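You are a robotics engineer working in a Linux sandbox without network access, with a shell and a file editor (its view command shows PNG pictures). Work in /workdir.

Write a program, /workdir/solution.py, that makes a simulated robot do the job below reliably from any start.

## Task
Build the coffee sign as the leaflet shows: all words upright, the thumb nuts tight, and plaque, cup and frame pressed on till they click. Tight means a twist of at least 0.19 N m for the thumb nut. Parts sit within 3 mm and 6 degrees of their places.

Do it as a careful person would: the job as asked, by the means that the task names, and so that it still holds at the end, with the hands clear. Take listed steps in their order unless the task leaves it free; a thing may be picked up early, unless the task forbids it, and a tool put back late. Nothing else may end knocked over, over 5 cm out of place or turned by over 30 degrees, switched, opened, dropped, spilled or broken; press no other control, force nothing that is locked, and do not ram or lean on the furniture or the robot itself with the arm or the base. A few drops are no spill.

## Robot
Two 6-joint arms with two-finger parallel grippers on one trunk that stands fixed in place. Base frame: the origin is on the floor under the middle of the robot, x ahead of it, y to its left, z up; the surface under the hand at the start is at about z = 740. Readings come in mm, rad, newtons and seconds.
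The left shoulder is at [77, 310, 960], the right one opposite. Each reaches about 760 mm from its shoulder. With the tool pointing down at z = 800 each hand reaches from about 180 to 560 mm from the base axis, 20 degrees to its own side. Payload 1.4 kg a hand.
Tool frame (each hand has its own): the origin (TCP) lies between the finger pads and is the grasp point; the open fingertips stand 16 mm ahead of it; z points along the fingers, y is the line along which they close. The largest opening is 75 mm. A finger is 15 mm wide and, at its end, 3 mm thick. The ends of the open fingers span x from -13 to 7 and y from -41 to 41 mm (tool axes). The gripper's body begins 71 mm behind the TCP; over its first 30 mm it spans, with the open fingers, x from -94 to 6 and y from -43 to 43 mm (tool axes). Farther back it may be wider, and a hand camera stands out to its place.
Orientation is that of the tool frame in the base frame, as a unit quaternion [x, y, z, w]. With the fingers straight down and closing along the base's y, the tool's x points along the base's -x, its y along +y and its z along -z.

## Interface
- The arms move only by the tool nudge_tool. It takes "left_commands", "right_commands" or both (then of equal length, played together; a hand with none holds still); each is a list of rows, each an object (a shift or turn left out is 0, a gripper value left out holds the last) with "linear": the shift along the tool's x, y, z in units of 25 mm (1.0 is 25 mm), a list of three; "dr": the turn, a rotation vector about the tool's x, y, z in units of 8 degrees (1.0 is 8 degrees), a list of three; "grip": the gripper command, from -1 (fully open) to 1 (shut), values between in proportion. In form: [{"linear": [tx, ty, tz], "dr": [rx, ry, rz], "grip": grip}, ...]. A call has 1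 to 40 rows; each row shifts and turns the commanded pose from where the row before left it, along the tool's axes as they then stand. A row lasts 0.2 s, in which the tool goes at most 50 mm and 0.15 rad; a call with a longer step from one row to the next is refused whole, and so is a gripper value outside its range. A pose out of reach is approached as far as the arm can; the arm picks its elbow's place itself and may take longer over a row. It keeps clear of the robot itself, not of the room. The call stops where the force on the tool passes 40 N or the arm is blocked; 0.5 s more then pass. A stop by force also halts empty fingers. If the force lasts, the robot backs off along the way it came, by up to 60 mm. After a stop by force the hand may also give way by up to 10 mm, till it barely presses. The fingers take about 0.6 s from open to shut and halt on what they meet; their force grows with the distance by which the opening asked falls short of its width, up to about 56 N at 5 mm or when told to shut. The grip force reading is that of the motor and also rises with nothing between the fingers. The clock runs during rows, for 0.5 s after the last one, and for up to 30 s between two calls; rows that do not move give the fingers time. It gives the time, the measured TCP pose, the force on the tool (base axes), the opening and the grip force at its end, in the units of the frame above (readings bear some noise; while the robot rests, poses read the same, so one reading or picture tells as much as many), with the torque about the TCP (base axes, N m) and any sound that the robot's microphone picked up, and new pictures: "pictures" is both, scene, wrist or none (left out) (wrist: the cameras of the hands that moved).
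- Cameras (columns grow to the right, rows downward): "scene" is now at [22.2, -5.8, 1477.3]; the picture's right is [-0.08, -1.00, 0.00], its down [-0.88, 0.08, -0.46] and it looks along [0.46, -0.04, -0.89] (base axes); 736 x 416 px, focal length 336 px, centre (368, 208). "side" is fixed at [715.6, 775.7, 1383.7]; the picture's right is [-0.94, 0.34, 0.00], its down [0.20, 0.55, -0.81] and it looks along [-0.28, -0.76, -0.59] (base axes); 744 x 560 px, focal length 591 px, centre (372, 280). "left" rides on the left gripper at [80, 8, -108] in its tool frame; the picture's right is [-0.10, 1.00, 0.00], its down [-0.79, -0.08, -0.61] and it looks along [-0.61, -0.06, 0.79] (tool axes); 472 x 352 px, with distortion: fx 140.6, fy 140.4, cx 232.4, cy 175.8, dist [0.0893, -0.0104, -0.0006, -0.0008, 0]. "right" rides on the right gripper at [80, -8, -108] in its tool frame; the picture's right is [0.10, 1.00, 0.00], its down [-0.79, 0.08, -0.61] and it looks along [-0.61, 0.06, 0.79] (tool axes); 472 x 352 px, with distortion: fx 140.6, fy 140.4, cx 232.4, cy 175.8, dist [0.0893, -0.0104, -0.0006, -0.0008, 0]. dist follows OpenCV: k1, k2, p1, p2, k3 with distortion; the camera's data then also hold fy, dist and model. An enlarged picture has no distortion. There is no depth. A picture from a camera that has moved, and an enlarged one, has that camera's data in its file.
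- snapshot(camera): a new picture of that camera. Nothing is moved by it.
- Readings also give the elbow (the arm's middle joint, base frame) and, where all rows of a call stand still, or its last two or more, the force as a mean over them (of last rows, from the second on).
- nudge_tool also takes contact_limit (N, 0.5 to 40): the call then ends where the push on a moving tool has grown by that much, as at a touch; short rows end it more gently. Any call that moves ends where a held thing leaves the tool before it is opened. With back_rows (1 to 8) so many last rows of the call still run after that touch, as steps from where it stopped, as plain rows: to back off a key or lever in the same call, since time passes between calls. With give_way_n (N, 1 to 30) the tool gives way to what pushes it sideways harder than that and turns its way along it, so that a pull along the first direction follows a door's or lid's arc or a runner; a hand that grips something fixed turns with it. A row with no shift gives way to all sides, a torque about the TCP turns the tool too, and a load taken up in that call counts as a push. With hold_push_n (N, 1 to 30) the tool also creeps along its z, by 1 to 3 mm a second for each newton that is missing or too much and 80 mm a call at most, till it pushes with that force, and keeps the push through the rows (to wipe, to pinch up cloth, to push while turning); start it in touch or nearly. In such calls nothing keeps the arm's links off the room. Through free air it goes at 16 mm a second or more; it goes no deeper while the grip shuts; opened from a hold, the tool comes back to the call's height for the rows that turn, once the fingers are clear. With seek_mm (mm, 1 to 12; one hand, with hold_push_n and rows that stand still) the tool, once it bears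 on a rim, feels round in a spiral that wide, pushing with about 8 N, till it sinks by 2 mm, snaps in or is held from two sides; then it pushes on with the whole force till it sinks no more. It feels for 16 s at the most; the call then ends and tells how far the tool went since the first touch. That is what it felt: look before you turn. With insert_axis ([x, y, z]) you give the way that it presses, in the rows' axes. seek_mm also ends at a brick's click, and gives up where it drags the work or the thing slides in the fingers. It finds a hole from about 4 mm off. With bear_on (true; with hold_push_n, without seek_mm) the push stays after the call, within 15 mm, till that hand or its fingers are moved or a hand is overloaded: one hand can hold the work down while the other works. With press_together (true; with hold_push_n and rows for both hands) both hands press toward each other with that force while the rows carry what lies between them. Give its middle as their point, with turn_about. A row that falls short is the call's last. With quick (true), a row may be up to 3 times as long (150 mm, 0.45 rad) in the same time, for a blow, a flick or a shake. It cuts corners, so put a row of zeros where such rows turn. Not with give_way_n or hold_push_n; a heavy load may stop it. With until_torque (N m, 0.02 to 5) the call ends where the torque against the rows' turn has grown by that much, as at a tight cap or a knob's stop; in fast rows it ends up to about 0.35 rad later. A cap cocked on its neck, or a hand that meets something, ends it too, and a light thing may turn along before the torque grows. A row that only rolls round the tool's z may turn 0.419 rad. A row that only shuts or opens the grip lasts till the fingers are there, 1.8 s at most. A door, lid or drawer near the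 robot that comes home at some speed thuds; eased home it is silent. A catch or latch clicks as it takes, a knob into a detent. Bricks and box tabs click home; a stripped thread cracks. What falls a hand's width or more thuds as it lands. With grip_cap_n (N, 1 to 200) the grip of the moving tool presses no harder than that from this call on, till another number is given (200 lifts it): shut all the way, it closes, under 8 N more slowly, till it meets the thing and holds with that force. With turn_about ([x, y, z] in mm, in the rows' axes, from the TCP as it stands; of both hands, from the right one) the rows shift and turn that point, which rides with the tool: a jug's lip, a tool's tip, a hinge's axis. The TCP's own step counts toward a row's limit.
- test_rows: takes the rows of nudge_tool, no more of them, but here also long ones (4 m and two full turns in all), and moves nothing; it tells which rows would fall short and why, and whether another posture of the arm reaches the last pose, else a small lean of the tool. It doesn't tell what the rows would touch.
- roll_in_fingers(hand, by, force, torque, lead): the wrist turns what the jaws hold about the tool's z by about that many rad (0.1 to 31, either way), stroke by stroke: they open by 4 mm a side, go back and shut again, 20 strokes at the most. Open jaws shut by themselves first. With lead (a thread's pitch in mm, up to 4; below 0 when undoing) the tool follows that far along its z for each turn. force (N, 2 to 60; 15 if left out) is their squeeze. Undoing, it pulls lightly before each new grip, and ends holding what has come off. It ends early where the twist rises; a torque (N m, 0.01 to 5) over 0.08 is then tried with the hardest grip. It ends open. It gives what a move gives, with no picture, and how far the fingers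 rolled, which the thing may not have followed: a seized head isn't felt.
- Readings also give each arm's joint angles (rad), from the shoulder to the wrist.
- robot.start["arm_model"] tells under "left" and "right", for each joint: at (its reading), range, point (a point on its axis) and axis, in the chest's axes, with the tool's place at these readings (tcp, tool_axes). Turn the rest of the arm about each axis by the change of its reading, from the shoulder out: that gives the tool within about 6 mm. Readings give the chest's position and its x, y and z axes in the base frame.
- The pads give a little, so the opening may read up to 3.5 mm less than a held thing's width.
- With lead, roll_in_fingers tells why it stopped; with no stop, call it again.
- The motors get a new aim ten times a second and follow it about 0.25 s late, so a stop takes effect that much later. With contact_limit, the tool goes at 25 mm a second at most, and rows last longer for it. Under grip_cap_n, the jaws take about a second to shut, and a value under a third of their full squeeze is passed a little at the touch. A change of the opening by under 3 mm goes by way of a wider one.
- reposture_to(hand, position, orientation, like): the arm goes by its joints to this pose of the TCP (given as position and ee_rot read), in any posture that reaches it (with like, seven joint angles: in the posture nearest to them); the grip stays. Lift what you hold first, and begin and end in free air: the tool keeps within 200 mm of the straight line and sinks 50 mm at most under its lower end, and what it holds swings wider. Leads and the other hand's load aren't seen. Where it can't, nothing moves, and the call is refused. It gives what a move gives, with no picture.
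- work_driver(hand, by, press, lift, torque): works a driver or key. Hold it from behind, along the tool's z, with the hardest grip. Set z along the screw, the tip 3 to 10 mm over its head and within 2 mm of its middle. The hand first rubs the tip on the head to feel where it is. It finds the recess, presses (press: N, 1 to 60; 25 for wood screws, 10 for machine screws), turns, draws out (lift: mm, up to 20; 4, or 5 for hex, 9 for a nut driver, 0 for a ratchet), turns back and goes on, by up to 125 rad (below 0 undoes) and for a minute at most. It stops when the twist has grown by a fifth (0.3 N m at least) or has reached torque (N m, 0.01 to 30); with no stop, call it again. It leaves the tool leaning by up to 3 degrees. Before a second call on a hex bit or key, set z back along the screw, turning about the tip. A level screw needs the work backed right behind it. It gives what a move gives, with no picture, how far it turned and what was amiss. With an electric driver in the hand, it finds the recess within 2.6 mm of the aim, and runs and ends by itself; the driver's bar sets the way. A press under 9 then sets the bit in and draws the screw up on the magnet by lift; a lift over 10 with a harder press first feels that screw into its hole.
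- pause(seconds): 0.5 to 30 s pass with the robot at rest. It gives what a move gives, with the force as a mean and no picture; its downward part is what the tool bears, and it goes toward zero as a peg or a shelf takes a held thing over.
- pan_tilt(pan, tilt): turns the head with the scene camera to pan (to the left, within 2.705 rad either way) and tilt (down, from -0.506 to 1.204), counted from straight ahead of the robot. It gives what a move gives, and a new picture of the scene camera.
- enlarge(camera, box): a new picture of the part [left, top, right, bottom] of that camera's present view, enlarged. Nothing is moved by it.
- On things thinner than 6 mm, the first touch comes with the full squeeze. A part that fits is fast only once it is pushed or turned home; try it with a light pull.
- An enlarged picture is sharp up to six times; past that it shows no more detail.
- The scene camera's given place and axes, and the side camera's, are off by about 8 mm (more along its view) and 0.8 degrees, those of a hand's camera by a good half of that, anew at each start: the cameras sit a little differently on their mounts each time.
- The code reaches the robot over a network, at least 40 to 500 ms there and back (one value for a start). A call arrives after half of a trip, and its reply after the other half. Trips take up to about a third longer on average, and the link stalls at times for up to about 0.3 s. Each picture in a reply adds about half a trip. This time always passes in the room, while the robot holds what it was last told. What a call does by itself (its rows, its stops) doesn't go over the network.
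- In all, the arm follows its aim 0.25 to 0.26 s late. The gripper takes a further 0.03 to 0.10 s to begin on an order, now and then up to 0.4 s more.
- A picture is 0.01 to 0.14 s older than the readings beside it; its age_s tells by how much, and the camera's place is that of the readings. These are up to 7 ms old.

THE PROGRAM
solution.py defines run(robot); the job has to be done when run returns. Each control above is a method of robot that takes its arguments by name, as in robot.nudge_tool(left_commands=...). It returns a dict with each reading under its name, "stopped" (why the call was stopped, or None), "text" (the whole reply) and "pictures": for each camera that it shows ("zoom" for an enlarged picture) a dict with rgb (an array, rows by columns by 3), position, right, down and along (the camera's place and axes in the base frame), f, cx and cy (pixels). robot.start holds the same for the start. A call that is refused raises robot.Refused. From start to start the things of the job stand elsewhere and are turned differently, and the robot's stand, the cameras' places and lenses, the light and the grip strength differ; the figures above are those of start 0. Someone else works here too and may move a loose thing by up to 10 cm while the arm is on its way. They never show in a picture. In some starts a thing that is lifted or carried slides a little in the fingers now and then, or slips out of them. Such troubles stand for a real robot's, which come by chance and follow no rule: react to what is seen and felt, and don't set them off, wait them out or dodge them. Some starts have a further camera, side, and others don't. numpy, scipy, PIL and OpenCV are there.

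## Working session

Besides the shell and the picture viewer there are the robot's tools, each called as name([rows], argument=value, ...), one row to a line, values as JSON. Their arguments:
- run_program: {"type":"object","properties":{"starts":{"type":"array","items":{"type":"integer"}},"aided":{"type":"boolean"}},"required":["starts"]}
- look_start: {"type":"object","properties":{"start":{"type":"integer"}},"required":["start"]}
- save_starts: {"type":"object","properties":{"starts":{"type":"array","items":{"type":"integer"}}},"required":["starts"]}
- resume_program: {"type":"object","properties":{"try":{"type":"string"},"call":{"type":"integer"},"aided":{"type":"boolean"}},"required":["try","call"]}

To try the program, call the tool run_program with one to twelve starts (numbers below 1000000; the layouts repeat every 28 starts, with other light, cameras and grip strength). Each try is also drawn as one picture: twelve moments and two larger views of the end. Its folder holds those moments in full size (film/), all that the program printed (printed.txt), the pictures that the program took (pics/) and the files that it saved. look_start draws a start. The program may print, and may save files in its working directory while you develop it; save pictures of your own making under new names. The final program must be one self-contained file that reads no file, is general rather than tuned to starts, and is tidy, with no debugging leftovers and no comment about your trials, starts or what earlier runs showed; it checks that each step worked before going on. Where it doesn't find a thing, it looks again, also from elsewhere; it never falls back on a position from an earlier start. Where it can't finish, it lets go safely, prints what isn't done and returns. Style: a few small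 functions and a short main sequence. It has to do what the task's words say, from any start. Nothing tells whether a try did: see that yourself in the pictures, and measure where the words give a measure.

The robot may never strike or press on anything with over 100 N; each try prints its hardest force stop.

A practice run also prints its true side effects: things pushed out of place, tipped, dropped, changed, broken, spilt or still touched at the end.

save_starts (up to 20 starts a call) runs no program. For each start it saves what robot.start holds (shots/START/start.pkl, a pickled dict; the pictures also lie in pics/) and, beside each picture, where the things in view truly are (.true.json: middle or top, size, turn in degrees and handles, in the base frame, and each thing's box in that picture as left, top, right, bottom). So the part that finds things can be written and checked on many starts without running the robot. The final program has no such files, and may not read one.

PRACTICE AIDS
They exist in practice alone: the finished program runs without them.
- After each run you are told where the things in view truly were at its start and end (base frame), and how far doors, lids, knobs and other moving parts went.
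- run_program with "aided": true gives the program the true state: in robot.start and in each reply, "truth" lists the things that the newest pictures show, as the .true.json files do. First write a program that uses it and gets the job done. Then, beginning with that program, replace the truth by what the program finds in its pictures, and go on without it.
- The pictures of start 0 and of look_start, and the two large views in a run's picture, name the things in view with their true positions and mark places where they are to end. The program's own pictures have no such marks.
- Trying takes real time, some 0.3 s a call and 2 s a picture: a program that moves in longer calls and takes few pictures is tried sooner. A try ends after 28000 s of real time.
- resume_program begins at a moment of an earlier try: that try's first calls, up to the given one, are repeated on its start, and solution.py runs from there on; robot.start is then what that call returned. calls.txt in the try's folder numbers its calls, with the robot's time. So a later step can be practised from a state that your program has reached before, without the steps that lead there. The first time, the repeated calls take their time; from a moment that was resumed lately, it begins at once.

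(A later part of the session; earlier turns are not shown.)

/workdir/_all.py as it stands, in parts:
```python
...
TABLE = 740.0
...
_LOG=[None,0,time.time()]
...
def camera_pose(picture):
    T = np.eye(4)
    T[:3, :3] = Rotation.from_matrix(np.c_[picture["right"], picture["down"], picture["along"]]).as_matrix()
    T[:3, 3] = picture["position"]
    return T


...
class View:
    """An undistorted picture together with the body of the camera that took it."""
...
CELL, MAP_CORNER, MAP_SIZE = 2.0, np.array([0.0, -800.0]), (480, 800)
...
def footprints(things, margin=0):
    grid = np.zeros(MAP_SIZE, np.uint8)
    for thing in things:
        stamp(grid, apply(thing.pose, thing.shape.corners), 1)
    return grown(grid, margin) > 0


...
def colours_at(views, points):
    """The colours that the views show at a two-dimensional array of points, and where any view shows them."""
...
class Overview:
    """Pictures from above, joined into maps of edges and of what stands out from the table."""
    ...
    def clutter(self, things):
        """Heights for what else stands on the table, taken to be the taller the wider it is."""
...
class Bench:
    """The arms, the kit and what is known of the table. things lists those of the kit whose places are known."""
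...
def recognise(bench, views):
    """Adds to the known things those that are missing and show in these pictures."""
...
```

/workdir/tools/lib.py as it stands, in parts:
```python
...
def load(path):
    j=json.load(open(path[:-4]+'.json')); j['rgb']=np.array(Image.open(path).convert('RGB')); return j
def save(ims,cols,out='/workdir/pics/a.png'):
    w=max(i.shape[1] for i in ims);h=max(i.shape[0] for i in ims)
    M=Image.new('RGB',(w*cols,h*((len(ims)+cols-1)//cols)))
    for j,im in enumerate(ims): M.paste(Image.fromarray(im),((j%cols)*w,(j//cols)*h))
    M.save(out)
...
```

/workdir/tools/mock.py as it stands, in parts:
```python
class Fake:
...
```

```bash
cd /workdir; cat src/f_kin.py tools/dev.py tools/lib.py; tail -5 runs/039_start174/calls.txt | cut -c1-300; wc -l runs/039_start*/calls.txt
```

```text
# ---------------------------------------------------------------- kinematics

SPARE_OPENING = 9.0
FINGERS_DOWN = np.diag([-1.0, 1, -1, 1])
JOINT_AXES = np.eye(3)[[2, 1, 1, 1, 0, 2]]
LINKS = np.array([(20, 0, 0), (0, 0, 264), (245, 0, 60), (0, 0, -74), (0, 0, 0), (-44, 0, -166.3)])
JOINT_RANGES = np.array([(-2.0, 2.0), (-1.53, 2.05), (-1.05, 1.48), (-3.1, -0.035), (-1.53, 1.53), (-2.05, 2.05)])


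def shoulder(side):
    return np.array([60, 300.0 * side, 960])


def link_poses(side, joints):
    """The frames of the six joints and of the tool. side is 1 for the left arm, -1 for the right."""
    frames, T = [], pose(shoulder(side))
    for axis, link, angle in zip(JOINT_AXES, LINKS, joints):
        frames.append(T @ pose(turn=axis * angle))
        T = frames[-1] @ pose(link)
    return frames + [T @ FINGERS_DOWN]


def joints_for(side, tools):
    """The joint angles for one tool pose or an array of them; out of reach, the elbow is straight."""
    wrist = tools[..., :3, :] @ (-44, 0, -166.3, 1) - shoulder(side)
    swing = np.arctan2(wrist[..., 1], wrist[..., 0])
    x, y, z = np.moveaxis(tools[..., :3, :3] * (-1, 1, -1), (-2, -1), (0, 1))
    x, y = np.cos(swing) * x + np.sin(swing) * y, np.cos(swing) * y - np.sin(swing) * x
    pitch = np.arctan2(x[2], z[2])
    out, up = length(wrist[..., :2]) - 20 + 74 * np.sin(pitch), wrist[..., 2] + 74 * np.cos(pitch)
    upper, fore = length(LINKS[1:3])
    bend = np.arccos(np.clip((out ** 2 + up ** 2 - upper ** 2 - fore ** 2) / (2 * upper * fore), -1, 1))
    lift = np.arctan2(out, up) - np.arctan2(fore * np.sin(bend), upper + fore * np.cos(bend))
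    elbow = bend - np.arctan2(LINKS[2, 0], LINKS[2, 2])
    return np.stack([swing, lift, elbow, pitch - lift - elbow, -np.arcsin(np.clip(y[2], -1, 1)),
                     np.arctan2(y[0], y[1])], -1)


def leeway(joints):
    """How far the joint nearest to its end is from there; below zero the pose is out of reach."""
    return np.minimum(joints - JOINT_RANGES[:, 0], JOINT_RANGES[:, 1] - joints).min(-1)


def finger_shapes(sign):
    """A finger's tip and the rest of it, with the pad at y = 0."""
    def solid(*levels):
        return np.vstack([prism(rectangle(back, 6.5, 0, sign * thick), z) for z, back, thick in levels]), FINGER
    return (Shape([solid((16, -4, 2.2), (-2, -21, 5.5))], spacing=1.0),
            Shape([solid((-2, -22, 6.5), (-42, -66, 31)), solid((-40, -93, 32), (-71, -93, 32))], spacing=9.0))


FINGERS = {sign: finger_shapes(sign) for sign in (-1, 1)}
PALM = Shape([(prism(rectangle(-94, 6, -46, 46), -56, -100), DARK), (prism(circle(-44, 0, 32, 8), -100, -170), DARK)],
             spacing=9.0)
STALK = Shape([(apply(pose((80, 0, -108), (0, -0.66, 0)), prism(rectangle(-14, 14, -22, 22), -28, 2)), DARK),
               (prism(rectangle(-20, 80, -12, 12), -112, -128), DARK)], spacing=9.0)
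PLATE = Shape([(prism(rectangle(0, 162, -420, 420), 825, 875), DARK)], spacing=99.0)     # the arms stand on it
LIMBS = {2: Shape([(prism(rectangle(-25, 275, -30, 30), 30, 88), DARK)], spacing=99.0),
         4: Shape([(prism(circle(0, 0, 40, 8), -50, 70), DARK)], spacing=99.0)}


def hand_points(opening):
    """Points all over the hand, in the tool's axes."""
    fingers = [shape.points[::every] + (0, sign * opening / 2, 0)
               for sign, shapes in FINGERS.items() for shape, every in zip(shapes, (4, 1))]
    return np.vstack([*fingers, PALM.points[::3], STALK.points[::2]])


class Grips:
    """The ways to set the fingers on a thing: tool poses in the thing's axes, and what each costs.

    places tell where the fingertips may go, the best first. The hand may lean by some angles about an axis,
    as a rule the line along which the fingers close, so that their pads stay upright.
    """

    def __init__(self, width, places, yaws=range(0, 360, 30), axis=(0, 1, 0),
                 leans=(28, 22, 12, 0, -10, -20, -29, -37, -44)):
        poses, costs = [], []
        for (x, y, z), yaw, lean in itertools.product(places, yaws, leans):
            tool = pose(turn=np.multiply(axis, lean * DEG)) @ FINGERS_DOWN @ pose((-1, 0, -11))
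            lowest = min(apply(tool, tip.corners)[:, 2].min() for tip, _ in FINGERS.values())
            poses.append(flat(x, y, yaw * DEG, z - lowest) @ tool)
            costs.append((lean / 25) ** 2 + (length(np.subtract((x, y), places[0][:2])) / 30) ** 2)
        self.poses, self.costs = np.array(poses), np.array(costs)
        self.width, self.opening = width, width + SPARE_OPENING if width else 0


def along(*offsets, height=2.0):
    return [(0, 0, height)] + [(sign * offset, 0, height) for offset in offsets for sign in (-1, 1)]


GRIPS = {TAG: Grips(56, [(0, y, 2) for y in (0, 20, -20, -40)], (-90, 90)),
         NUT: Grips(NUT_WIDTH, along(height=4.5)),
         NUT_ON_RIM: Grips(NUT_WIDTH, [(0, -2, 8)], (-90, 90), leans=(32, 20, 0, -20, -37, -50)),
         NUT_UPSIDE_DOWN: Grips(NUT_WIDTH, along(), leans=(28, 12, 0, -20, -37, -48)),
         PLAQUE: Grips(24, along(25, 50), (0, 180)),
         CUP: Grips(26, [(0, -2, 2)], (0, 180)),
         LONG_RAIL: Grips(15, along(30, 60, 90), (0, 180)),
         SHORT_RAIL: Grips(15, along(30, 60), (0, 180))}
HANDLES = [Grips(6, [(*STUDS[1], BOARD_TOP + 3)]), Grips(6, [(*SNAP_PEGS[9], BOARD_TOP + 1)])]
OVER_PEGS = {shape: [Grips(0, [(x, 0, THICK + 2)]) for x in pegs] for shape, pegs
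             in ((CUP, [0]), (PLAQUE, [-45, 45]), (LONG_RAIL, [-100, 100]), (SHORT_RAIL, [-55, 55]))}


# ---- dev helpers
import pickle,time,os
np.set_printoptions(precision=2,suppress=True,linewidth=200,legacy='1.25')
_LOG=[None,0,time.time()]
def note(*a):
    if _LOG[0] is None: _LOG[0]=open('log.txt','a')
    print(*[round(float(x),2) if isinstance(x,(float,np.floating)) else x for x in a],file=_LOG[0],flush=True)
def tw(T):
    t=twist(T); t[3:]/=DEG; return t
def draw(fit,view,scale=2):
    im=cv2.resize(np.clip(255*(view.image/255)**.8,0,255).astype(np.uint8),None,fx=scale,fy=scale,interpolation=cv2.INTER_CUBIC)
    for t in fit.traces:
        if t.view is view:
            g,b=t.match(1.0)
            for p,bb in zip(view.project(t.points()),b):
                cv2.circle(im,tuple(np.clip(((p+.5)*scale-.5)*16,-1e6,1e6).astype(int)),14,(0,255,0) if bb>.5 else (255,0,255),-1,cv2.LINE_AA,4)
    return im
def shot(fit,views,tag):
    os.makedirs('dbg',exist_ok=True); _LOG[1]+=1
    for k,v in enumerate(views): cv2.imwrite(f'dbg/{_LOG[1]:03d}{"abcdefghijklmnop"[k]}.jpg',draw(fit,v)[...,::-1])
    if tag=='look':
        bodies=list({id(t.body):t.body for t in fit.traces}.values()); names={id(v):k for k,v in globals().items() if isinstance(v,Shape)}
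        pickle.dump(dict(views=[(np.float16(v.image),v.f,v.centre,v.camera.name,v.camera.pose,v.camera.local) for v in views],things=[(b.name,names[id(b.shape)],b.pose,b.parent.name if b.parent else None) for b in bodies]),open(f'dbg/{_LOG[1]:03d}.pkl','wb'))
    return f'#{_LOG[1]}'
def extra(reply):
    return ' | '.join(l for l in reply['text'].split('\n') if not l.startswith(('time_s','left_','right_','chest','head pan','left joints','right joints','truth')))
# ---- end dev


def SHAPE_NAMES(): return {v:k for k,v in globals().items() if isinstance(v,Shape) and k.isupper()}
class Proxy:
    real=None; n=0
    def __getattr__(s,k):
        if k.startswith('__'): raise AttributeError(k)
        f=getattr(Proxy.real,k)
        if k in('start','Refused'): return f
        def g(**kw):
            r=f(**kw); Proxy.n+=1; r.pop('truth',0); return r
        return g
class Pk(pickle.Pickler):
    def persistent_id(s,o):
        if isinstance(o,(Shape,type)):
            for k,v in NAMED().items():
                if v is o: return k
class Up(pickle.Unpickler):
    def persistent_load(s,k): return NAMED()[k]
def NAMED(): return {**{k:v for k,v in globals().items() if isinstance(v,Shape) or (isinstance(v,type) and v.__module__==Shape.__module__)},**{f'F{s}{k}':FINGERS[s][k] for s in FINGERS for k in (0,1)}}
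def checkpoint(bench,tag=''):
    for a in bench.arms: a.reply={k:v for k,v in a.reply.items() if k!='pictures'}
    with open(f'state{Proxy.n}.pkl','wb') as f: Pk(f).dump(bench)
    note('== checkpoint',Proxy.n,tag,round(time.time()-_LOG[2]),'s')
def restore(robot,run,n):
    Proxy.real=robot; Proxy.n=n
    return Up(open(f'/workdir/runs/{run}/state{n}.pkl','rb')).load()
def watched(robot):
    Proxy.real=robot; return Proxy()
def mark(bench):
    if Proxy.real: checkpoint(bench)
def true_things():
    Proxy.n+=1; t=Proxy.real.snapshot(camera='scene').get('truth',[])
    return t['things'] if isinstance(t,dict) and 'things' in t else t
import glob,json,pickle,sys,os
_f=sorted(glob.glob('/workdir/src/[a-y]_*.py')); _f.insert(1,'/workdir/tools/dev.py'); src=''.join(open(f).read() for f in _f)
exec(compile(src,'/workdir/_all.py','exec')); open('/workdir/_all.py','w').write(src)
_LOG[0]=sys.stdout
from PIL import Image
np.set_printoptions(precision=2,suppress=True,linewidth=200)
def load(path):
    j=json.load(open(path[:-4]+'.json')); j['rgb']=np.array(Image.open(path).convert('RGB')); return j
def save(ims,cols,out='/workdir/pics/a.png'):
    w=max(i.shape[1] for i in ims);h=max(i.shape[0] for i in ims)
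    M=Image.new('RGB',(w*cols,h*((len(ims)+cols-1)//cols)))
    for j,im in enumerate(ims): M.paste(Image.fromarray(im),((j%cols)*w,(j//cols)*h))
    M.save(out)
def tw(T):
    t=twist(T); t[3:]/=DEG; return t
SH={'sign board':BOARD,'letter tag':TAG,'long frame rail':LONG_RAIL,'short frame rail':SHORT_RAIL,'word plaque':PLAQUE,'cup ornament':CUP,'thumb nut':NUT}
def truth(start):
    th={}
    for f in glob.glob(f'/workdir/shots/{start%28}/pics/*.true.json'):
        for t in json.load(open(f))['things']: th[(t['name'],tuple(t['centre']))]=t
    out=[]
    for (n,c),t in sorted(th.items()):
        if n in SH:
            T=flat(c[0],c[1],(t['yaw']+(90 if n.startswith('short') else 0))*DEG)
            if n.startswith('cup'): T=T@pose((-3.8,2,0))
            out.append(Body(T,SH[n],name=n))
    return out
def _attach(self,parent): self.local,self.parent=inv(parent.pose)@self.pose,parent
Body.attach=_attach
165 406.0 s enlarge
166 406.4 s enlarge
167 406.8 s enlarge
168 407.2 s enlarge
169 407.7 s enlarge
  1313 runs/039_start164/calls.txt
   718 runs/039_start165/calls.txt
  1740 runs/039_start166/calls.txt
  2672 runs/039_start167/calls.txt
  1791 runs/039_start168/calls.txt
  1230 runs/039_start169/calls.txt
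  1243 runs/039_start170/calls.txt
  1427 runs/039_start171/calls.txt
  1374 runs/039_start172/calls.txt
  1104 runs/039_start173/calls.txt
   169 runs/039_start174/calls.txt
  1132 runs/039_start175/calls.txt
 15913 total
```

View /workdir/runs/039_start174/film.png

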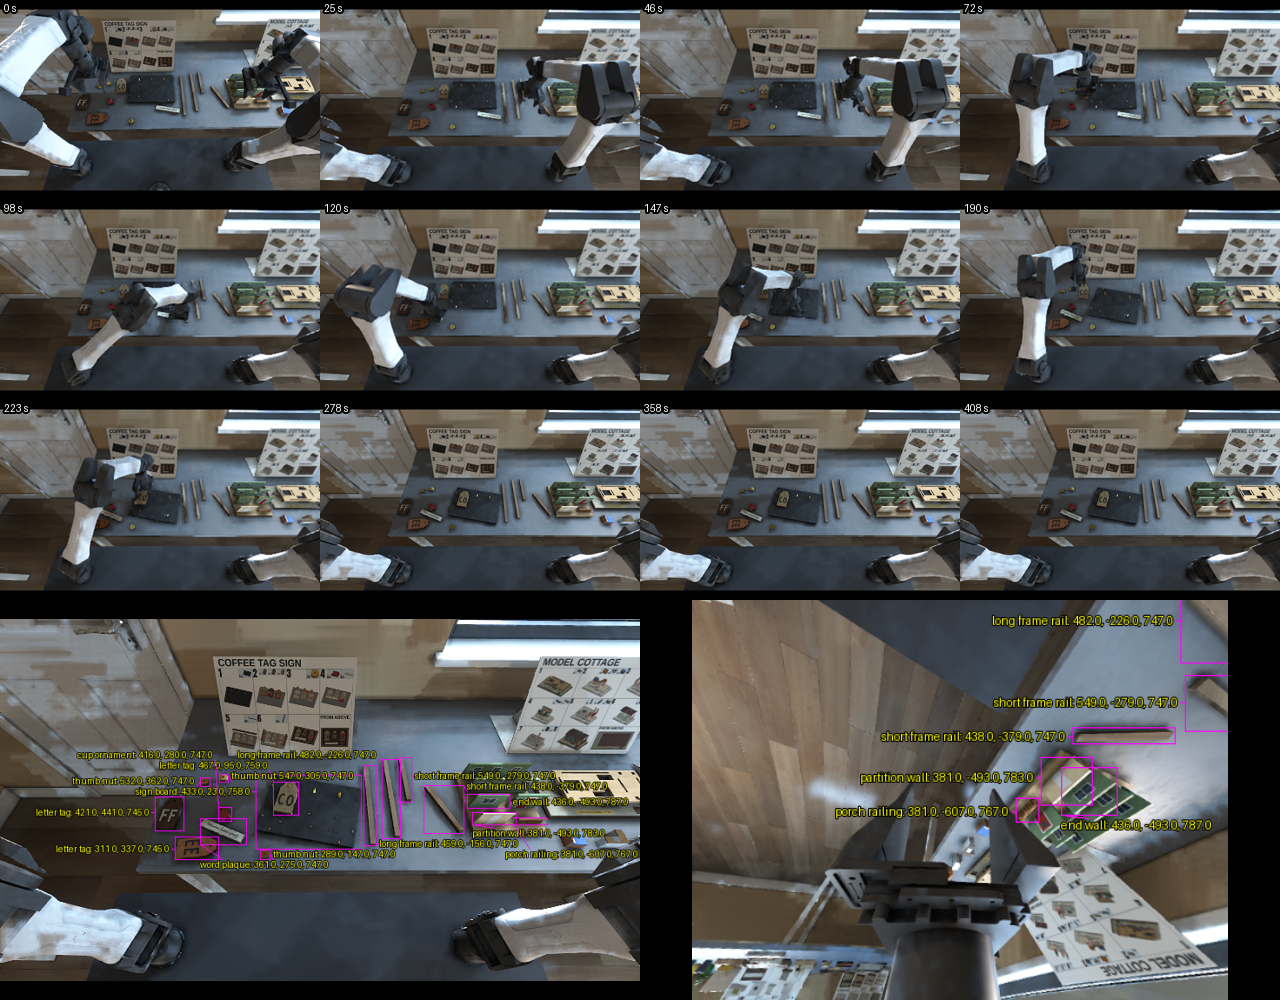

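```bash
cd /workdir; cat exp/d6.py; ls runs/039_start174/pics | head -30; ls runs/039_start174/pics | tail -20; head -12 runs/039_start174/calls.txt | cut -c1-200; cat src/a_geom.py | head -90
```

```text
# offline first survey from saved tiles
__name__='x'; exec(open('/workdir/exp/d1.py').read()); exec(open('/workdir/tools/mock.py').read())
import resource,io
shot=lambda *a:''
for run in sys.argv[1:]:
    s=int(run.split('start')[1]); b=Bench(Fake(s)); t0=time.time()
    ps=[load(f) for f in sorted(glob.glob(f'/workdir/runs/{run}/pics/*zoom.png'))[:6]]
    b.head.parent.local=camera_pose(ps[0]); views=[View(p,b.head) for p in ps]; _LOG[0]=io.StringIO()
    recognise(b,views); tr=truth(s)
    print(run,len(b.things),'min q',min((round(t.q,2) for t in b.things if hasattr(t,'q')),default=0),'max err',round(max(min(length((t.pose-x.pose)[:2,3]) for t in tr if t.shape is x.shape) for x in b.things)),round(time.time()-t0),'s',resource.getrusage(0).ru_maxrss//1024,'MB')
000_left.json
000_left.png
000_right.json
000_right.png
000_scene.json
000_scene.png
000_side.json
000_side.png
004_scene.json
004_scene.png
005_zoom.json
005_zoom.png
006_zoom.json
006_zoom.png
007_zoom.json
007_zoom.png
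008_zoom.json
008_zoom.png
009_zoom.json
009_zoom.png
010_zoom.json
010_zoom.png
013_zoom.json
013_zoom.png
015_zoom.json
015_zoom.png
018_zoom.json
018_zoom.png
020_zoom.json
020_zoom.png
186_zoom.json
186_zoom.png
187_zoom.json
187_zoom.png
188_zoom.json
188_zoom.png
189_scene.json
189_scene.png
190_zoom.json
190_zoom.png
191_zoom.json
191_zoom.png
192_zoom.json
192_zoom.png
193_zoom.json
193_zoom.png
194_zoom.json
194_zoom.png
195_zoom.json
195_zoom.png
1 3.3 s nudge_tool
2 6.5 s nudge_tool
3 7.8 s pan_tilt
4 8.3 s enlarge
5 8.7 s enlarge
6 9.1 s enlarge
7 9.5 s enlarge
8 9.9 s enlarge
9 10.3 s enlarge
10 25.4 s nudge_tool
11 25.7 s enlarge
12 29.6 s nudge_tool
"""Builds the coffee tag sign in the leaflet's order: tags, thumb nuts, cup, plaque and frame.

Everything is located by fitting the edges of simple solid models to enlarged pictures; the same fits correct the
soft arms' readings. Each part is lined up over its pins by the hand's camera, and is checked by sight, by its click
or by the twist that it takes. The main sequence is at the end of the file.

Lengths are in mm, angles in rad, poses are 4 x 4 matrices.
"""
import contextlib
import itertools

import cv2
import numpy as np
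from scipy import linalg, ndimage, optimize
from scipy.spatial import ConvexHull, KDTree
from scipy.spatial.transform import Rotation

DEG = np.pi / 180
TABLE = 740.0


class Failure(Exception):
    """A step did not work."""


# ---------------------------------------------------------------- poses

def pose(shift=(0, 0, 0), turn=(0, 0, 0)):
    T = np.eye(4)
    T[:3, :3] = Rotation.from_rotvec(turn).as_matrix()
    T[:3, 3] = shift
    return T


def flat(x, y, yaw=0.0, z=TABLE):
    return pose((x, y, z), (0, 0, yaw))


def inv(T):
    return np.linalg.inv(T)


def twist(T):
    """A pose as six numbers: its shift and its rotation vector."""
    return np.r_[T[:3, 3], Rotation.from_matrix(T[:3, :3]).as_rotvec()]


def untwist(six):
    return pose(six[:3], six[3:])


def between(start, end, shift, turn):
    """Poses that lead straight from one to another in steps of at most this shift and turn."""
    way = twist(inv(start) @ end)
    count = int(max(length(way[:3]) / shift, length(way[3:]) / turn)) + 1
    return [start @ untwist(way * (k + 1) / count) for k in range(count)]


def apply(T, points):
    return np.asarray(points, float) @ T[:3, :3].T + T[:3, 3]


def raised(T, height):
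    return pose((0, 0, height)) @ T


def yaw_of(T):
    return np.arctan2(T[1, 0], T[0, 0])


def adjoint(T):
    """Takes a small motion from the axes of a pose to the axes that the pose is given in."""
    R = T[:3, :3]
    return np.block([[R, np.cross(T[:3, 3], R.T).T], [0 * R, R]])


def unit(v):
    return v / (np.linalg.norm(v, axis=-1, keepdims=True) + 1e-12)


def length(v):
    return np.linalg.norm(v, axis=-1)
```

View /workdir/runs/039_start165/film.png

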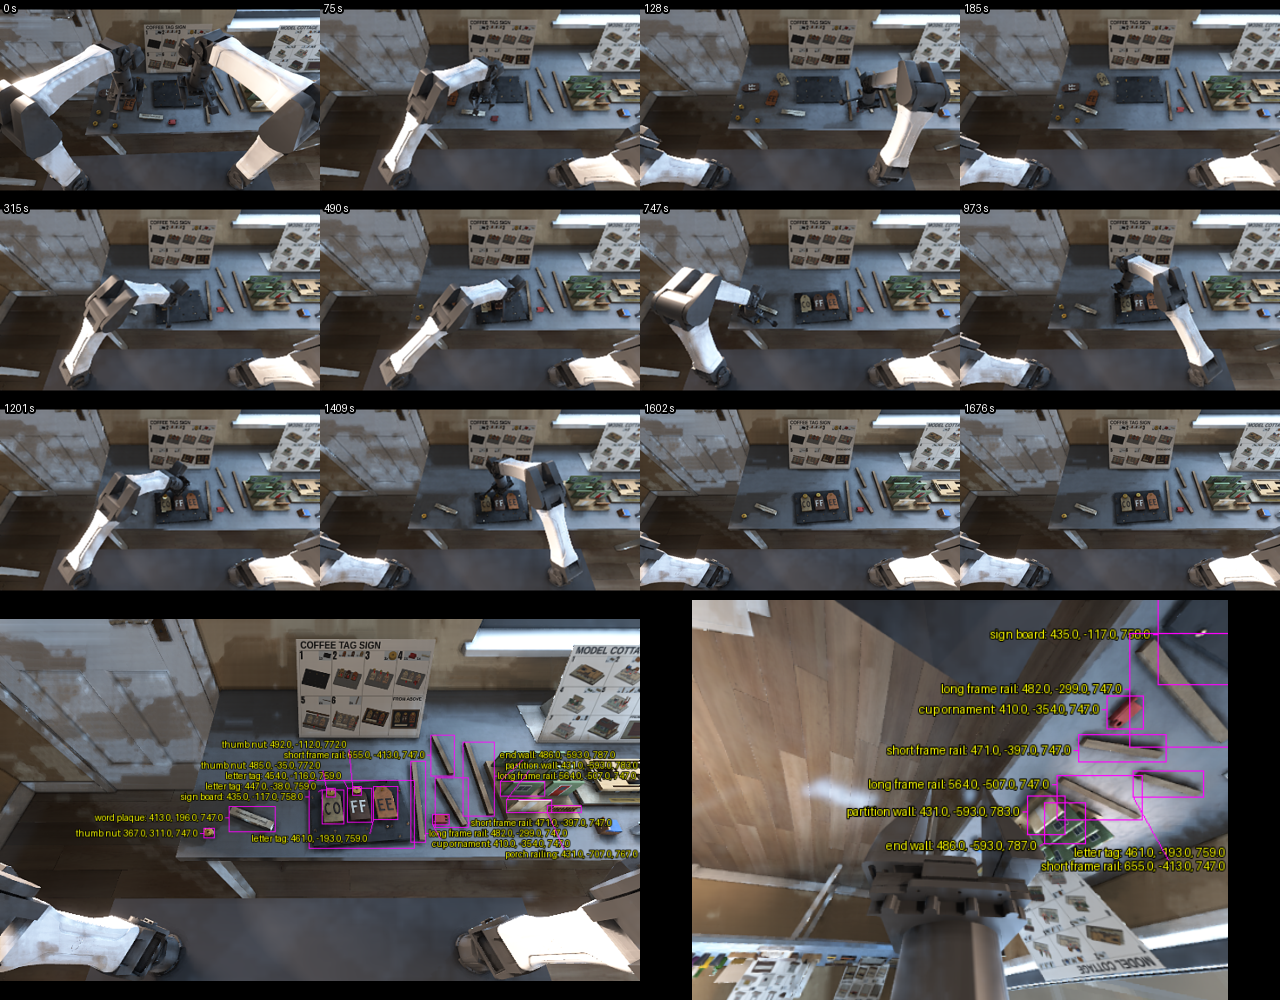

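```bash
cd /workdir; cat exp/d1.py | head -20; cat tools/mock.py | head -30; cat > exp/c1.py <<'E'
# clutter maps from first surveys
__name__='x'; exec(open('/workdir/exp/d1.py').read()); exec(open('/workdir/tools/mock.py').read())
import io
shot=lambda *a:''
ims=[]
for run in sys.argv[1:]:
    s=int(run.split('start')[1]); b=Bench(Fake(s))
    ps=[load(f) for f in sorted(glob.glob(f'/workdir/runs/{run}/pics/*zoom.png'),key=lambda f:int(os.path.basename(f).split('_')[0]))[:6]]
    b.head.parent.local=camera_pose(ps[0]); views=[View(p,b.head) for p in ps]; _LOG[0]=io.StringIO()
    cache=f'/tmp/fs_{run}.pkl'
    if os.path.exists(cache):
        hl,ls=pickle.load(open(cache,'rb')); b.head.local=hl
        for t,l in zip([b.board,*b.parts],ls): t.local=l
        b.things=[b.board,*b.parts]
    else:
        recognise(b,views); pickle.dump((b.head.local,[t.local for t in [b.board,*b.parts]]),open(cache,'wb'))
    ov=Overview(views,0); cl=ov.clutter(b.things)-TABLE
    ground=np.moveaxis(np.indices(MAP_SIZE),0,-1)*CELL+MAP_CORNER
    im=colours_at(views,np.dstack([ground,np.full(MAP_SIZE,TABLE)]))[0]
    im=np.clip(255*(im/255)**.7,0,255).astype(np.uint8).copy()
    im[ov.contrast>0.1]=im[ov.contrast>0.1]//2+np.uint8([0,0,120])
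    for h,c in ((1,(255,0,0)),(30,(255,160,0)),(80,(255,255,0))):
        cv2.drawContours(im,cv2.findContours(np.uint8(cl>h),cv2.RETR_LIST,cv2.CHAIN_APPROX_NONE)[0],-1,c,1)
    cv2.drawContours(im,cv2.findContours(np.uint8(footprints(b.things)),cv2.RETR_LIST,cv2.CHAIN_APPROX_NONE)[0],-1,(0,255,0),1)
    ims.append(im[::-1,::-1].copy())
save(ims,2)
E
OMP_NUM_THREADS=1 python3 exp/c1.py 039_start174 039_start165 035_start146 039_start168
```

```text
exec(open('/workdir/tools/lib.py').read())
def tiles(run):
    ps=[load(f) for f in sorted(glob.glob(f'/workdir/runs/{run}/pics/*zoom.png'))[:6]]
    head=Body(camera_pose(ps[0])); return head,[View(p,head) for p in ps]
def mosaic(views,z):
    pts=np.dstack([*(np.indices(MAP_SIZE)*CELL+MAP_CORNER[:,None,None]),np.full(MAP_SIZE,z)])
    im=np.zeros((*MAP_SIZE,3),np.float32)
    for v in views:
        px=v.project(pts); m=v.contains(px,1); im[m]=sample(cv2.GaussianBlur(v.image,(0,0),1),px)[m]
    return im
if __name__=='__main__':
    out=[]
    for s in (0,1,5,10):
        head,views=tiles(f'005_start{s}'); im=mosaic(views,TABLE+12)[70:420,50:750][::-1,::-1]
        w=warmth(im); out+=[np.uint8(im),cv2.applyColorMap(np.uint8(np.clip((w+.4)*180,0,255)),cv2.COLORMAP_TURBO)[...,::-1].copy()]
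    save(out,2,'/tmp/m.png')
class Fake:
    Refused=KeyError
    def __init__(s,st):
        s.start=pickle.load(open(f'/workdir/shots/{st%28}/start.pkl','rb')); s.r={k:v for k,v in s.start.items() if k!='pictures'}; s.n=0; s.rows=0; s.worst=9; s.turn={}
        s.T={h:pose(s.r[h+'_position'],Rotation.from_quat(s.r[h+'_ee_rot']).as_rotvec()) for h in('left','right')}; s.g={'left':None,'right':None}
    def near(s,h,m=4):
        tip=apply(s.T[h],(1,0,11)); return [t for t in s.bench.things if any((f@np.r_[apply(inv(t.pose),tip),1]).max()<m for f in t.shape.faces)]
    def nudge_tool(s,**kw):
        s.n+=1; s.r=dict(s.r,stopped=None,text='')
        for h,side in(('left',1),('right',-1)):
            arm=s.bench.arms[side<0]; T0=s.T[h]; g=s.g[h] or (s.near(h,25)[-1] if s.r[h+'_opening']==0 and T0[2,3]<761 and h+'_commands' in kw and s.near(h,25) else None)
            for row in kw.get(h+'_commands',[]):
                s.rows+=1; l=np.array(row.get('linear',[0,0,0]))*25; r=np.array(row.get('dr',[0,0,0]))*8*DEG; assert length(l)<50 and length(r)<.15,(l,r)
                s.T[h]=s.T[h]@pose(l,r); s.worst=min(s.worst,leeway(joints_for(side,s.T[h])))
                if 'grip' in row:
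                    w=(1-row['grip'])*37.5; s.g[h]=None
                    if w==0 and s.r[h+'_opening']>1 and s.near(h): s.g[h]=t=s.near(h)[-1]; w=GRIPS[t.shape].width if t.shape in GRIPS else 5
                    s.r[h+'_opening']=w
            s.r[h+'_position']=s.T[h][:3,3]; s.r[h+'_ee_rot']=Rotation.from_matrix(s.T[h][:3,:3]).as_quat(); s.r[h+'_ft_force']=[0,0,0]; s.r[h+'_ft_torque']=[0,0,0]
            if arm.held:
                z=(s.T[h]@arm.held.local)[2,3]-TABLE; d=(31 if arm.held.shape is NUT else 14)-z
                if d>0 and footprints([s.bench.board])[cells(s.T[h][:,3])]: s.r[h+'_ft_force']=[0,0,d*2]; s.r['text']='heard: snap'*(arm.held.shape not in(TAG,NUT)); s.r[h+'_position']=s.T[h][:3,3]+(0,0,d)
            elif g and g.parent is None: d=(s.T[h]-T0)[:2,3]; g.local=pose((*(d-(0 if s.g[h] or length(d)<15 else 15*unit(d))),0))@g.local
            elif g and g.shape is NUT:
                s.turn[g]=s.turn.get(g,0)+(1-yaw_of(s.T[h]@inv(T0)))%6.2832-1; g.local=g.local.copy(); g.local[2,3]=31-s.turn[g]/6.28; s.r[h+'_ft_torque']=[0,0,.5*(s.turn[g]>38)]
                if s.turn[g]>38 and 'until_torque' in kw: s.r['stopped']='torque'; s.T[h]=T0; s.r[h+'_position']=T0[:3,3]; s.r[h+'_ee_rot']=Rotation.from_matrix(T0[:3,:3]).as_quat()
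        return s.r
class FakeFit:
    def support(s,b): return 1
    quality=support
```

View /workdir/pics/a.png

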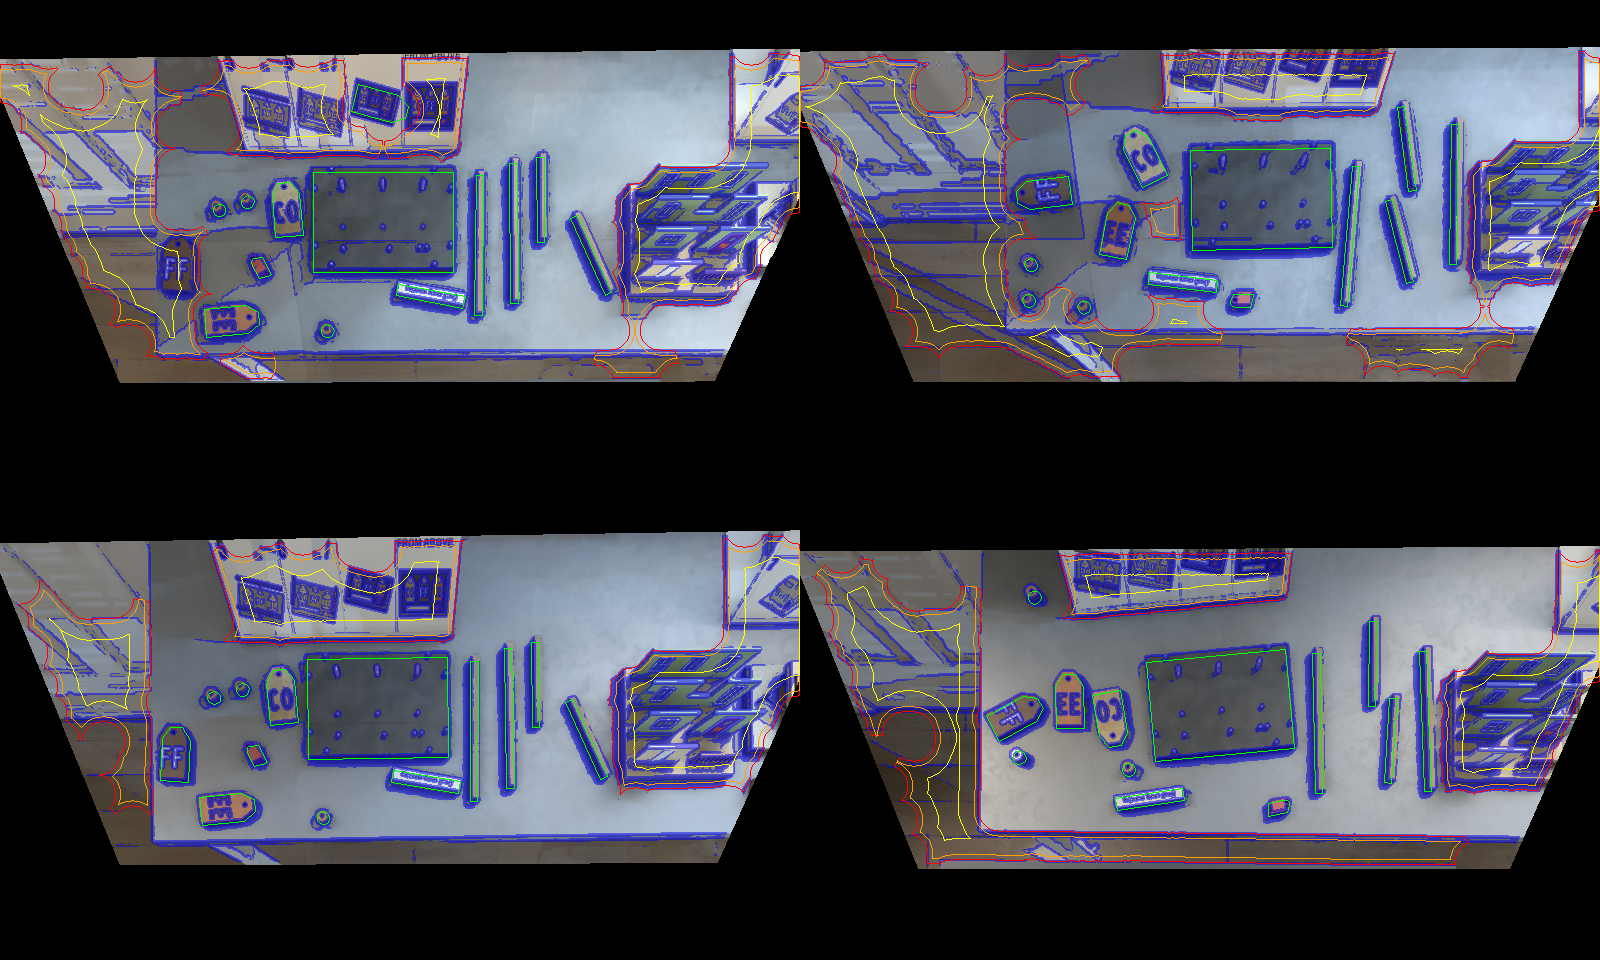

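```bash
cd /workdir; grep -n -i -E "snap|heard|pop|click" runs/039_start166/calls.txt | head; grep -v -E "nudge_tool$|enlarge$|pan_tilt$" runs/039_start16[678]/calls.txt | cut -c1-200 | head -40; grep -h heard runs/03[58]_*/log.txt | sed 's/[0-9.]\+/N/g' | sort | uniq -c | sort -rn | head -30; cat src/d_fit.py | head -80
```

```text
    141     heard: snap
      4     heard: pop
# ---------------------------------------------------------------- fitting models to pictures

class Body:
    """Something with a pose, relative to its parent if it has one, and maybe with a shape."""

    def __init__(self, local, shape=None, parent=None, name=""):
        self.local, self.shape, self.parent, self.name = local, shape, parent, name

    @property
    def pose(self):
        return self.local if self.parent is None else self.parent.pose @ self.local

    def come_loose(self):
        self.local, self.parent = self.pose, None

    def rides_on(self, other):
        return self is other or (self.parent is not None and self.parent.rides_on(other))


def restore_poses(poses):
    for body, local in poses.items():
        body.local = local


def camera_pose(picture):
    T = np.eye(4)
    T[:3, :3] = Rotation.from_matrix(np.c_[picture["right"], picture["down"], picture["along"]]).as_matrix()
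    T[:3, 3] = picture["position"]
    return T


def sample(image, pixels):
    """The image's values at a two-dimensional array of pixel positions."""
    return cv2.remap(image, pixels.astype(np.float32), None, cv2.INTER_LINEAR, borderMode=cv2.BORDER_REPLICATE)


class View:
    """An undistorted picture together with the body of the camera that took it."""

    def __init__(self, picture, camera):
        self.camera, self.f, self.screens = camera, picture["f"], []
        self.centre = np.array([picture["cx"], picture["cy"]]) - 0.5
        self.image = cv2.GaussianBlur(np.float32(picture["rgb"]), (0, 0), 0.7)
        self.size = np.array(self.image.shape[1::-1])

    def project(self, points):
        p = apply(inv(self.camera.pose), points)
        return self.f * p[..., :2] / np.maximum(p[..., 2:], 1e-3) + self.centre

    def contains(self, pixels, border=4):
        return ((pixels > border) & (pixels < self.size - 1 - border)).all(-1)


def warmth(colour):
    return np.log((colour[..., 0] + 12) / (colour[..., 2] + 12))


def lightness(colour):
    return np.log(colour.mean(-1) + 12)


class Trace:
    """A body's visible edge points in one view, each with the picture's edges that lie across it."""

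    def __init__(self, view, body, others):
        self.view, self.body = view, body
        shape, T, eye = body.shape, body.pose, view.camera.pose[:3, 3]
        seen, outer = shape.edges_seen(apply(inv(T), eye))
        points = apply(T, shape.points[seen])
        keep = view.contains(view.project(points))
        for other in others:
            if other is not body and keep.any():
                back = inv(other.pose)
                keep[keep] = ~other.shape.hides(apply(back, eye), apply(back, points[keep] + (0, 0, 0.6)), 0.4)
        seen, outer, points = seen[keep], outer[keep], points[keep]
        self.seen, self.pixels = seen, view.project(points)
        along = view.project(points + shape.steps[seen] @ T[:3, :3].T) - self.pixels
        self.span = np.minimum(length(along), 8)
        outward = np.where(outer[:, None] & (shape.solid[seen, None] >= 0),
                           shape.lower[seen] + shape.upper[seen], shape.lower[seen])
```

View /workdir/runs/039_start167/film.png

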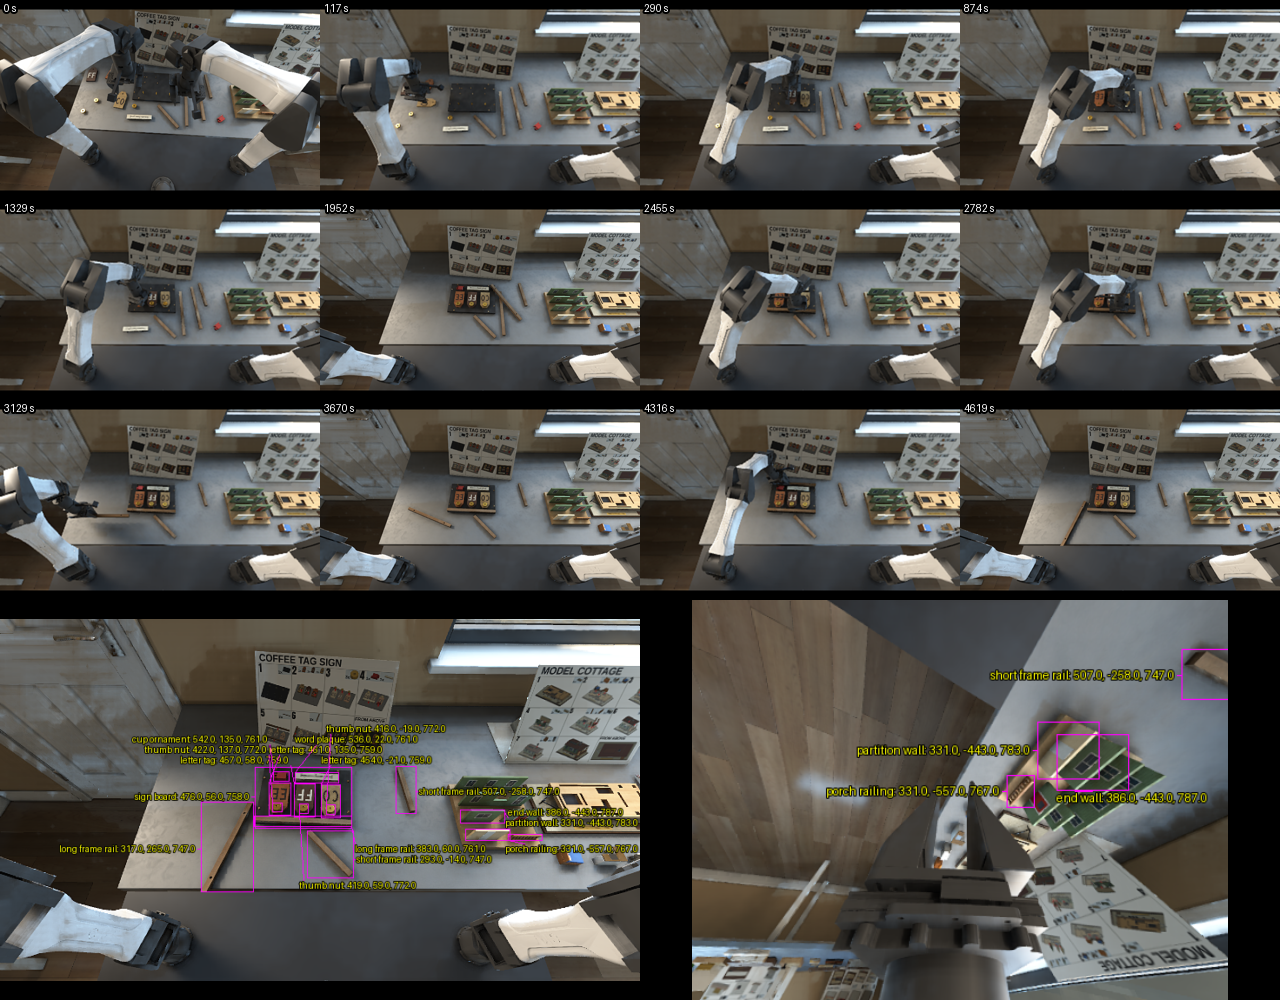

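```bash
cd /workdir; python3 - <<'E'
import glob,collections,re
c=collections.Counter()
for f in sorted(glob.glob('runs/03[0-8]_*/log.txt')):
    L=open(f).read().splitlines()
    for i,l in enumerate(L):
        if 'heard' in l:
            prev=[x.split()[0] for x in L[max(0,i-1):i]]; nxt=[x.split()[0] for x in L[i+1:i+2]]
            c[(l.strip(),*prev,*nxt)]+=1
for k,v in c.most_common(): print(v,k)
E
ls runs/039_start167/pics/*zoom.png | sed 's/.*\///' | sort -n | tail -7 | tr '\n' ' '; for s in 166 168; do grep -n pan_tilt runs/039_start$s/calls.txt | tr '\n' ' '; echo; done;  grep -n pan_tilt runs/039_start167/calls.txt | tr '\n' ' '; ls runs/039_start167/pics/*scene.png | sed 's/.*\///' | sort -n | tr '\n' ' '
```

```text
188 ('heard: snap', 'miss', 'pushed')
12 ('heard: snap', 'down', 'pushed')
6 ('heard: snap', 'slid', 'pushed')
4 ('heard: snap', 'look', 'pushed')
3 ('heard: pop', 'pushed', 'look')
3 ('heard: snap', 'depth', 'look')
2 ('heard: pop', 'depth', 'look')
2 ('heard: thud', 'gripped', 'DROP')
2 ('heard: snap', 'miss', 'heard:')
2 ('heard: pop', 'heard:', 'pushed')
1 ('heard: thud, thud', 'gripped', 'DROP')
1 ('heard: pop', 'miss', 'heard:')
1 ('heard: snap', 'heard:', 'heard:')
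1 ('heard: pop', 'heard:', 'poor')
1 ('heard: snap', 'miss', 'poor')
2734_zoom.png 2743_zoom.png 2744_zoom.png 2745_zoom.png 2746_zoom.png 2747_zoom.png 2748_zoom.png 3:3 9.0 s pan_tilt 250:250 450.2 s pan_tilt 1092:1092 2192.4 s pan_tilt 1215:1215 2404.1 s pan_tilt 1337:1337 2615.2 s pan_tilt 1466:1466 2844.1 s pan_tilt 1597:1597 3060.4 s pan_tilt 1734:1734 3259.1 s pan_tilt 
3:3 8.7 s pan_tilt 70:70 149.8 s pan_tilt 1234:1234 2610.7 s pan_tilt 1343:1343 2774.0 s pan_tilt 1451:1451 2929.2 s pan_tilt 1564:1564 3095.7 s pan_tilt 1676:1676 3268.3 s pan_tilt 1785:1785 3435.3 s pan_tilt 
3:3 9.4 s pan_tilt 111:111 215.4 s pan_tilt 893:893 1952.4 s pan_tilt 1107:1107 2253.4 s pan_tilt 1127:1127 2300.1 s pan_tilt 1147:1147 2332.1 s pan_tilt 1340:1340 2609.5 s pan_tilt 1357:1357 2641.6 s pan_tilt 1567:1567 2940.7 s pan_tilt 1584:1584 2972.3 s pan_tilt 1979:1979 3597.5 s pan_tilt 1989:1989 3615.2 s pan_tilt 1999:1999 3632.7 s pan_tilt 2017:2017 3669.8 s pan_tilt 2301:2301 4065.6 s pan_tilt 2319:2319 4100.1 s pan_tilt 2625:2625 4535.1 s pan_tilt 2646:2646 4581.1 s pan_tilt 2666:2666 4616.8 s pan_tilt 000_scene.png 004_scene.png 136_scene.png 958_scene.png 1174_scene.png 1194_scene.png 1214_scene.png 1409_scene.png 1426_scene.png 1638_scene.png 1655_scene.png 2053_scene.png 2063_scene.png 2073_scene.png 2091_scene.png 2376_scene.png 2394_scene.png 2701_scene.png 2722_scene.png 2742_scene.png 
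```

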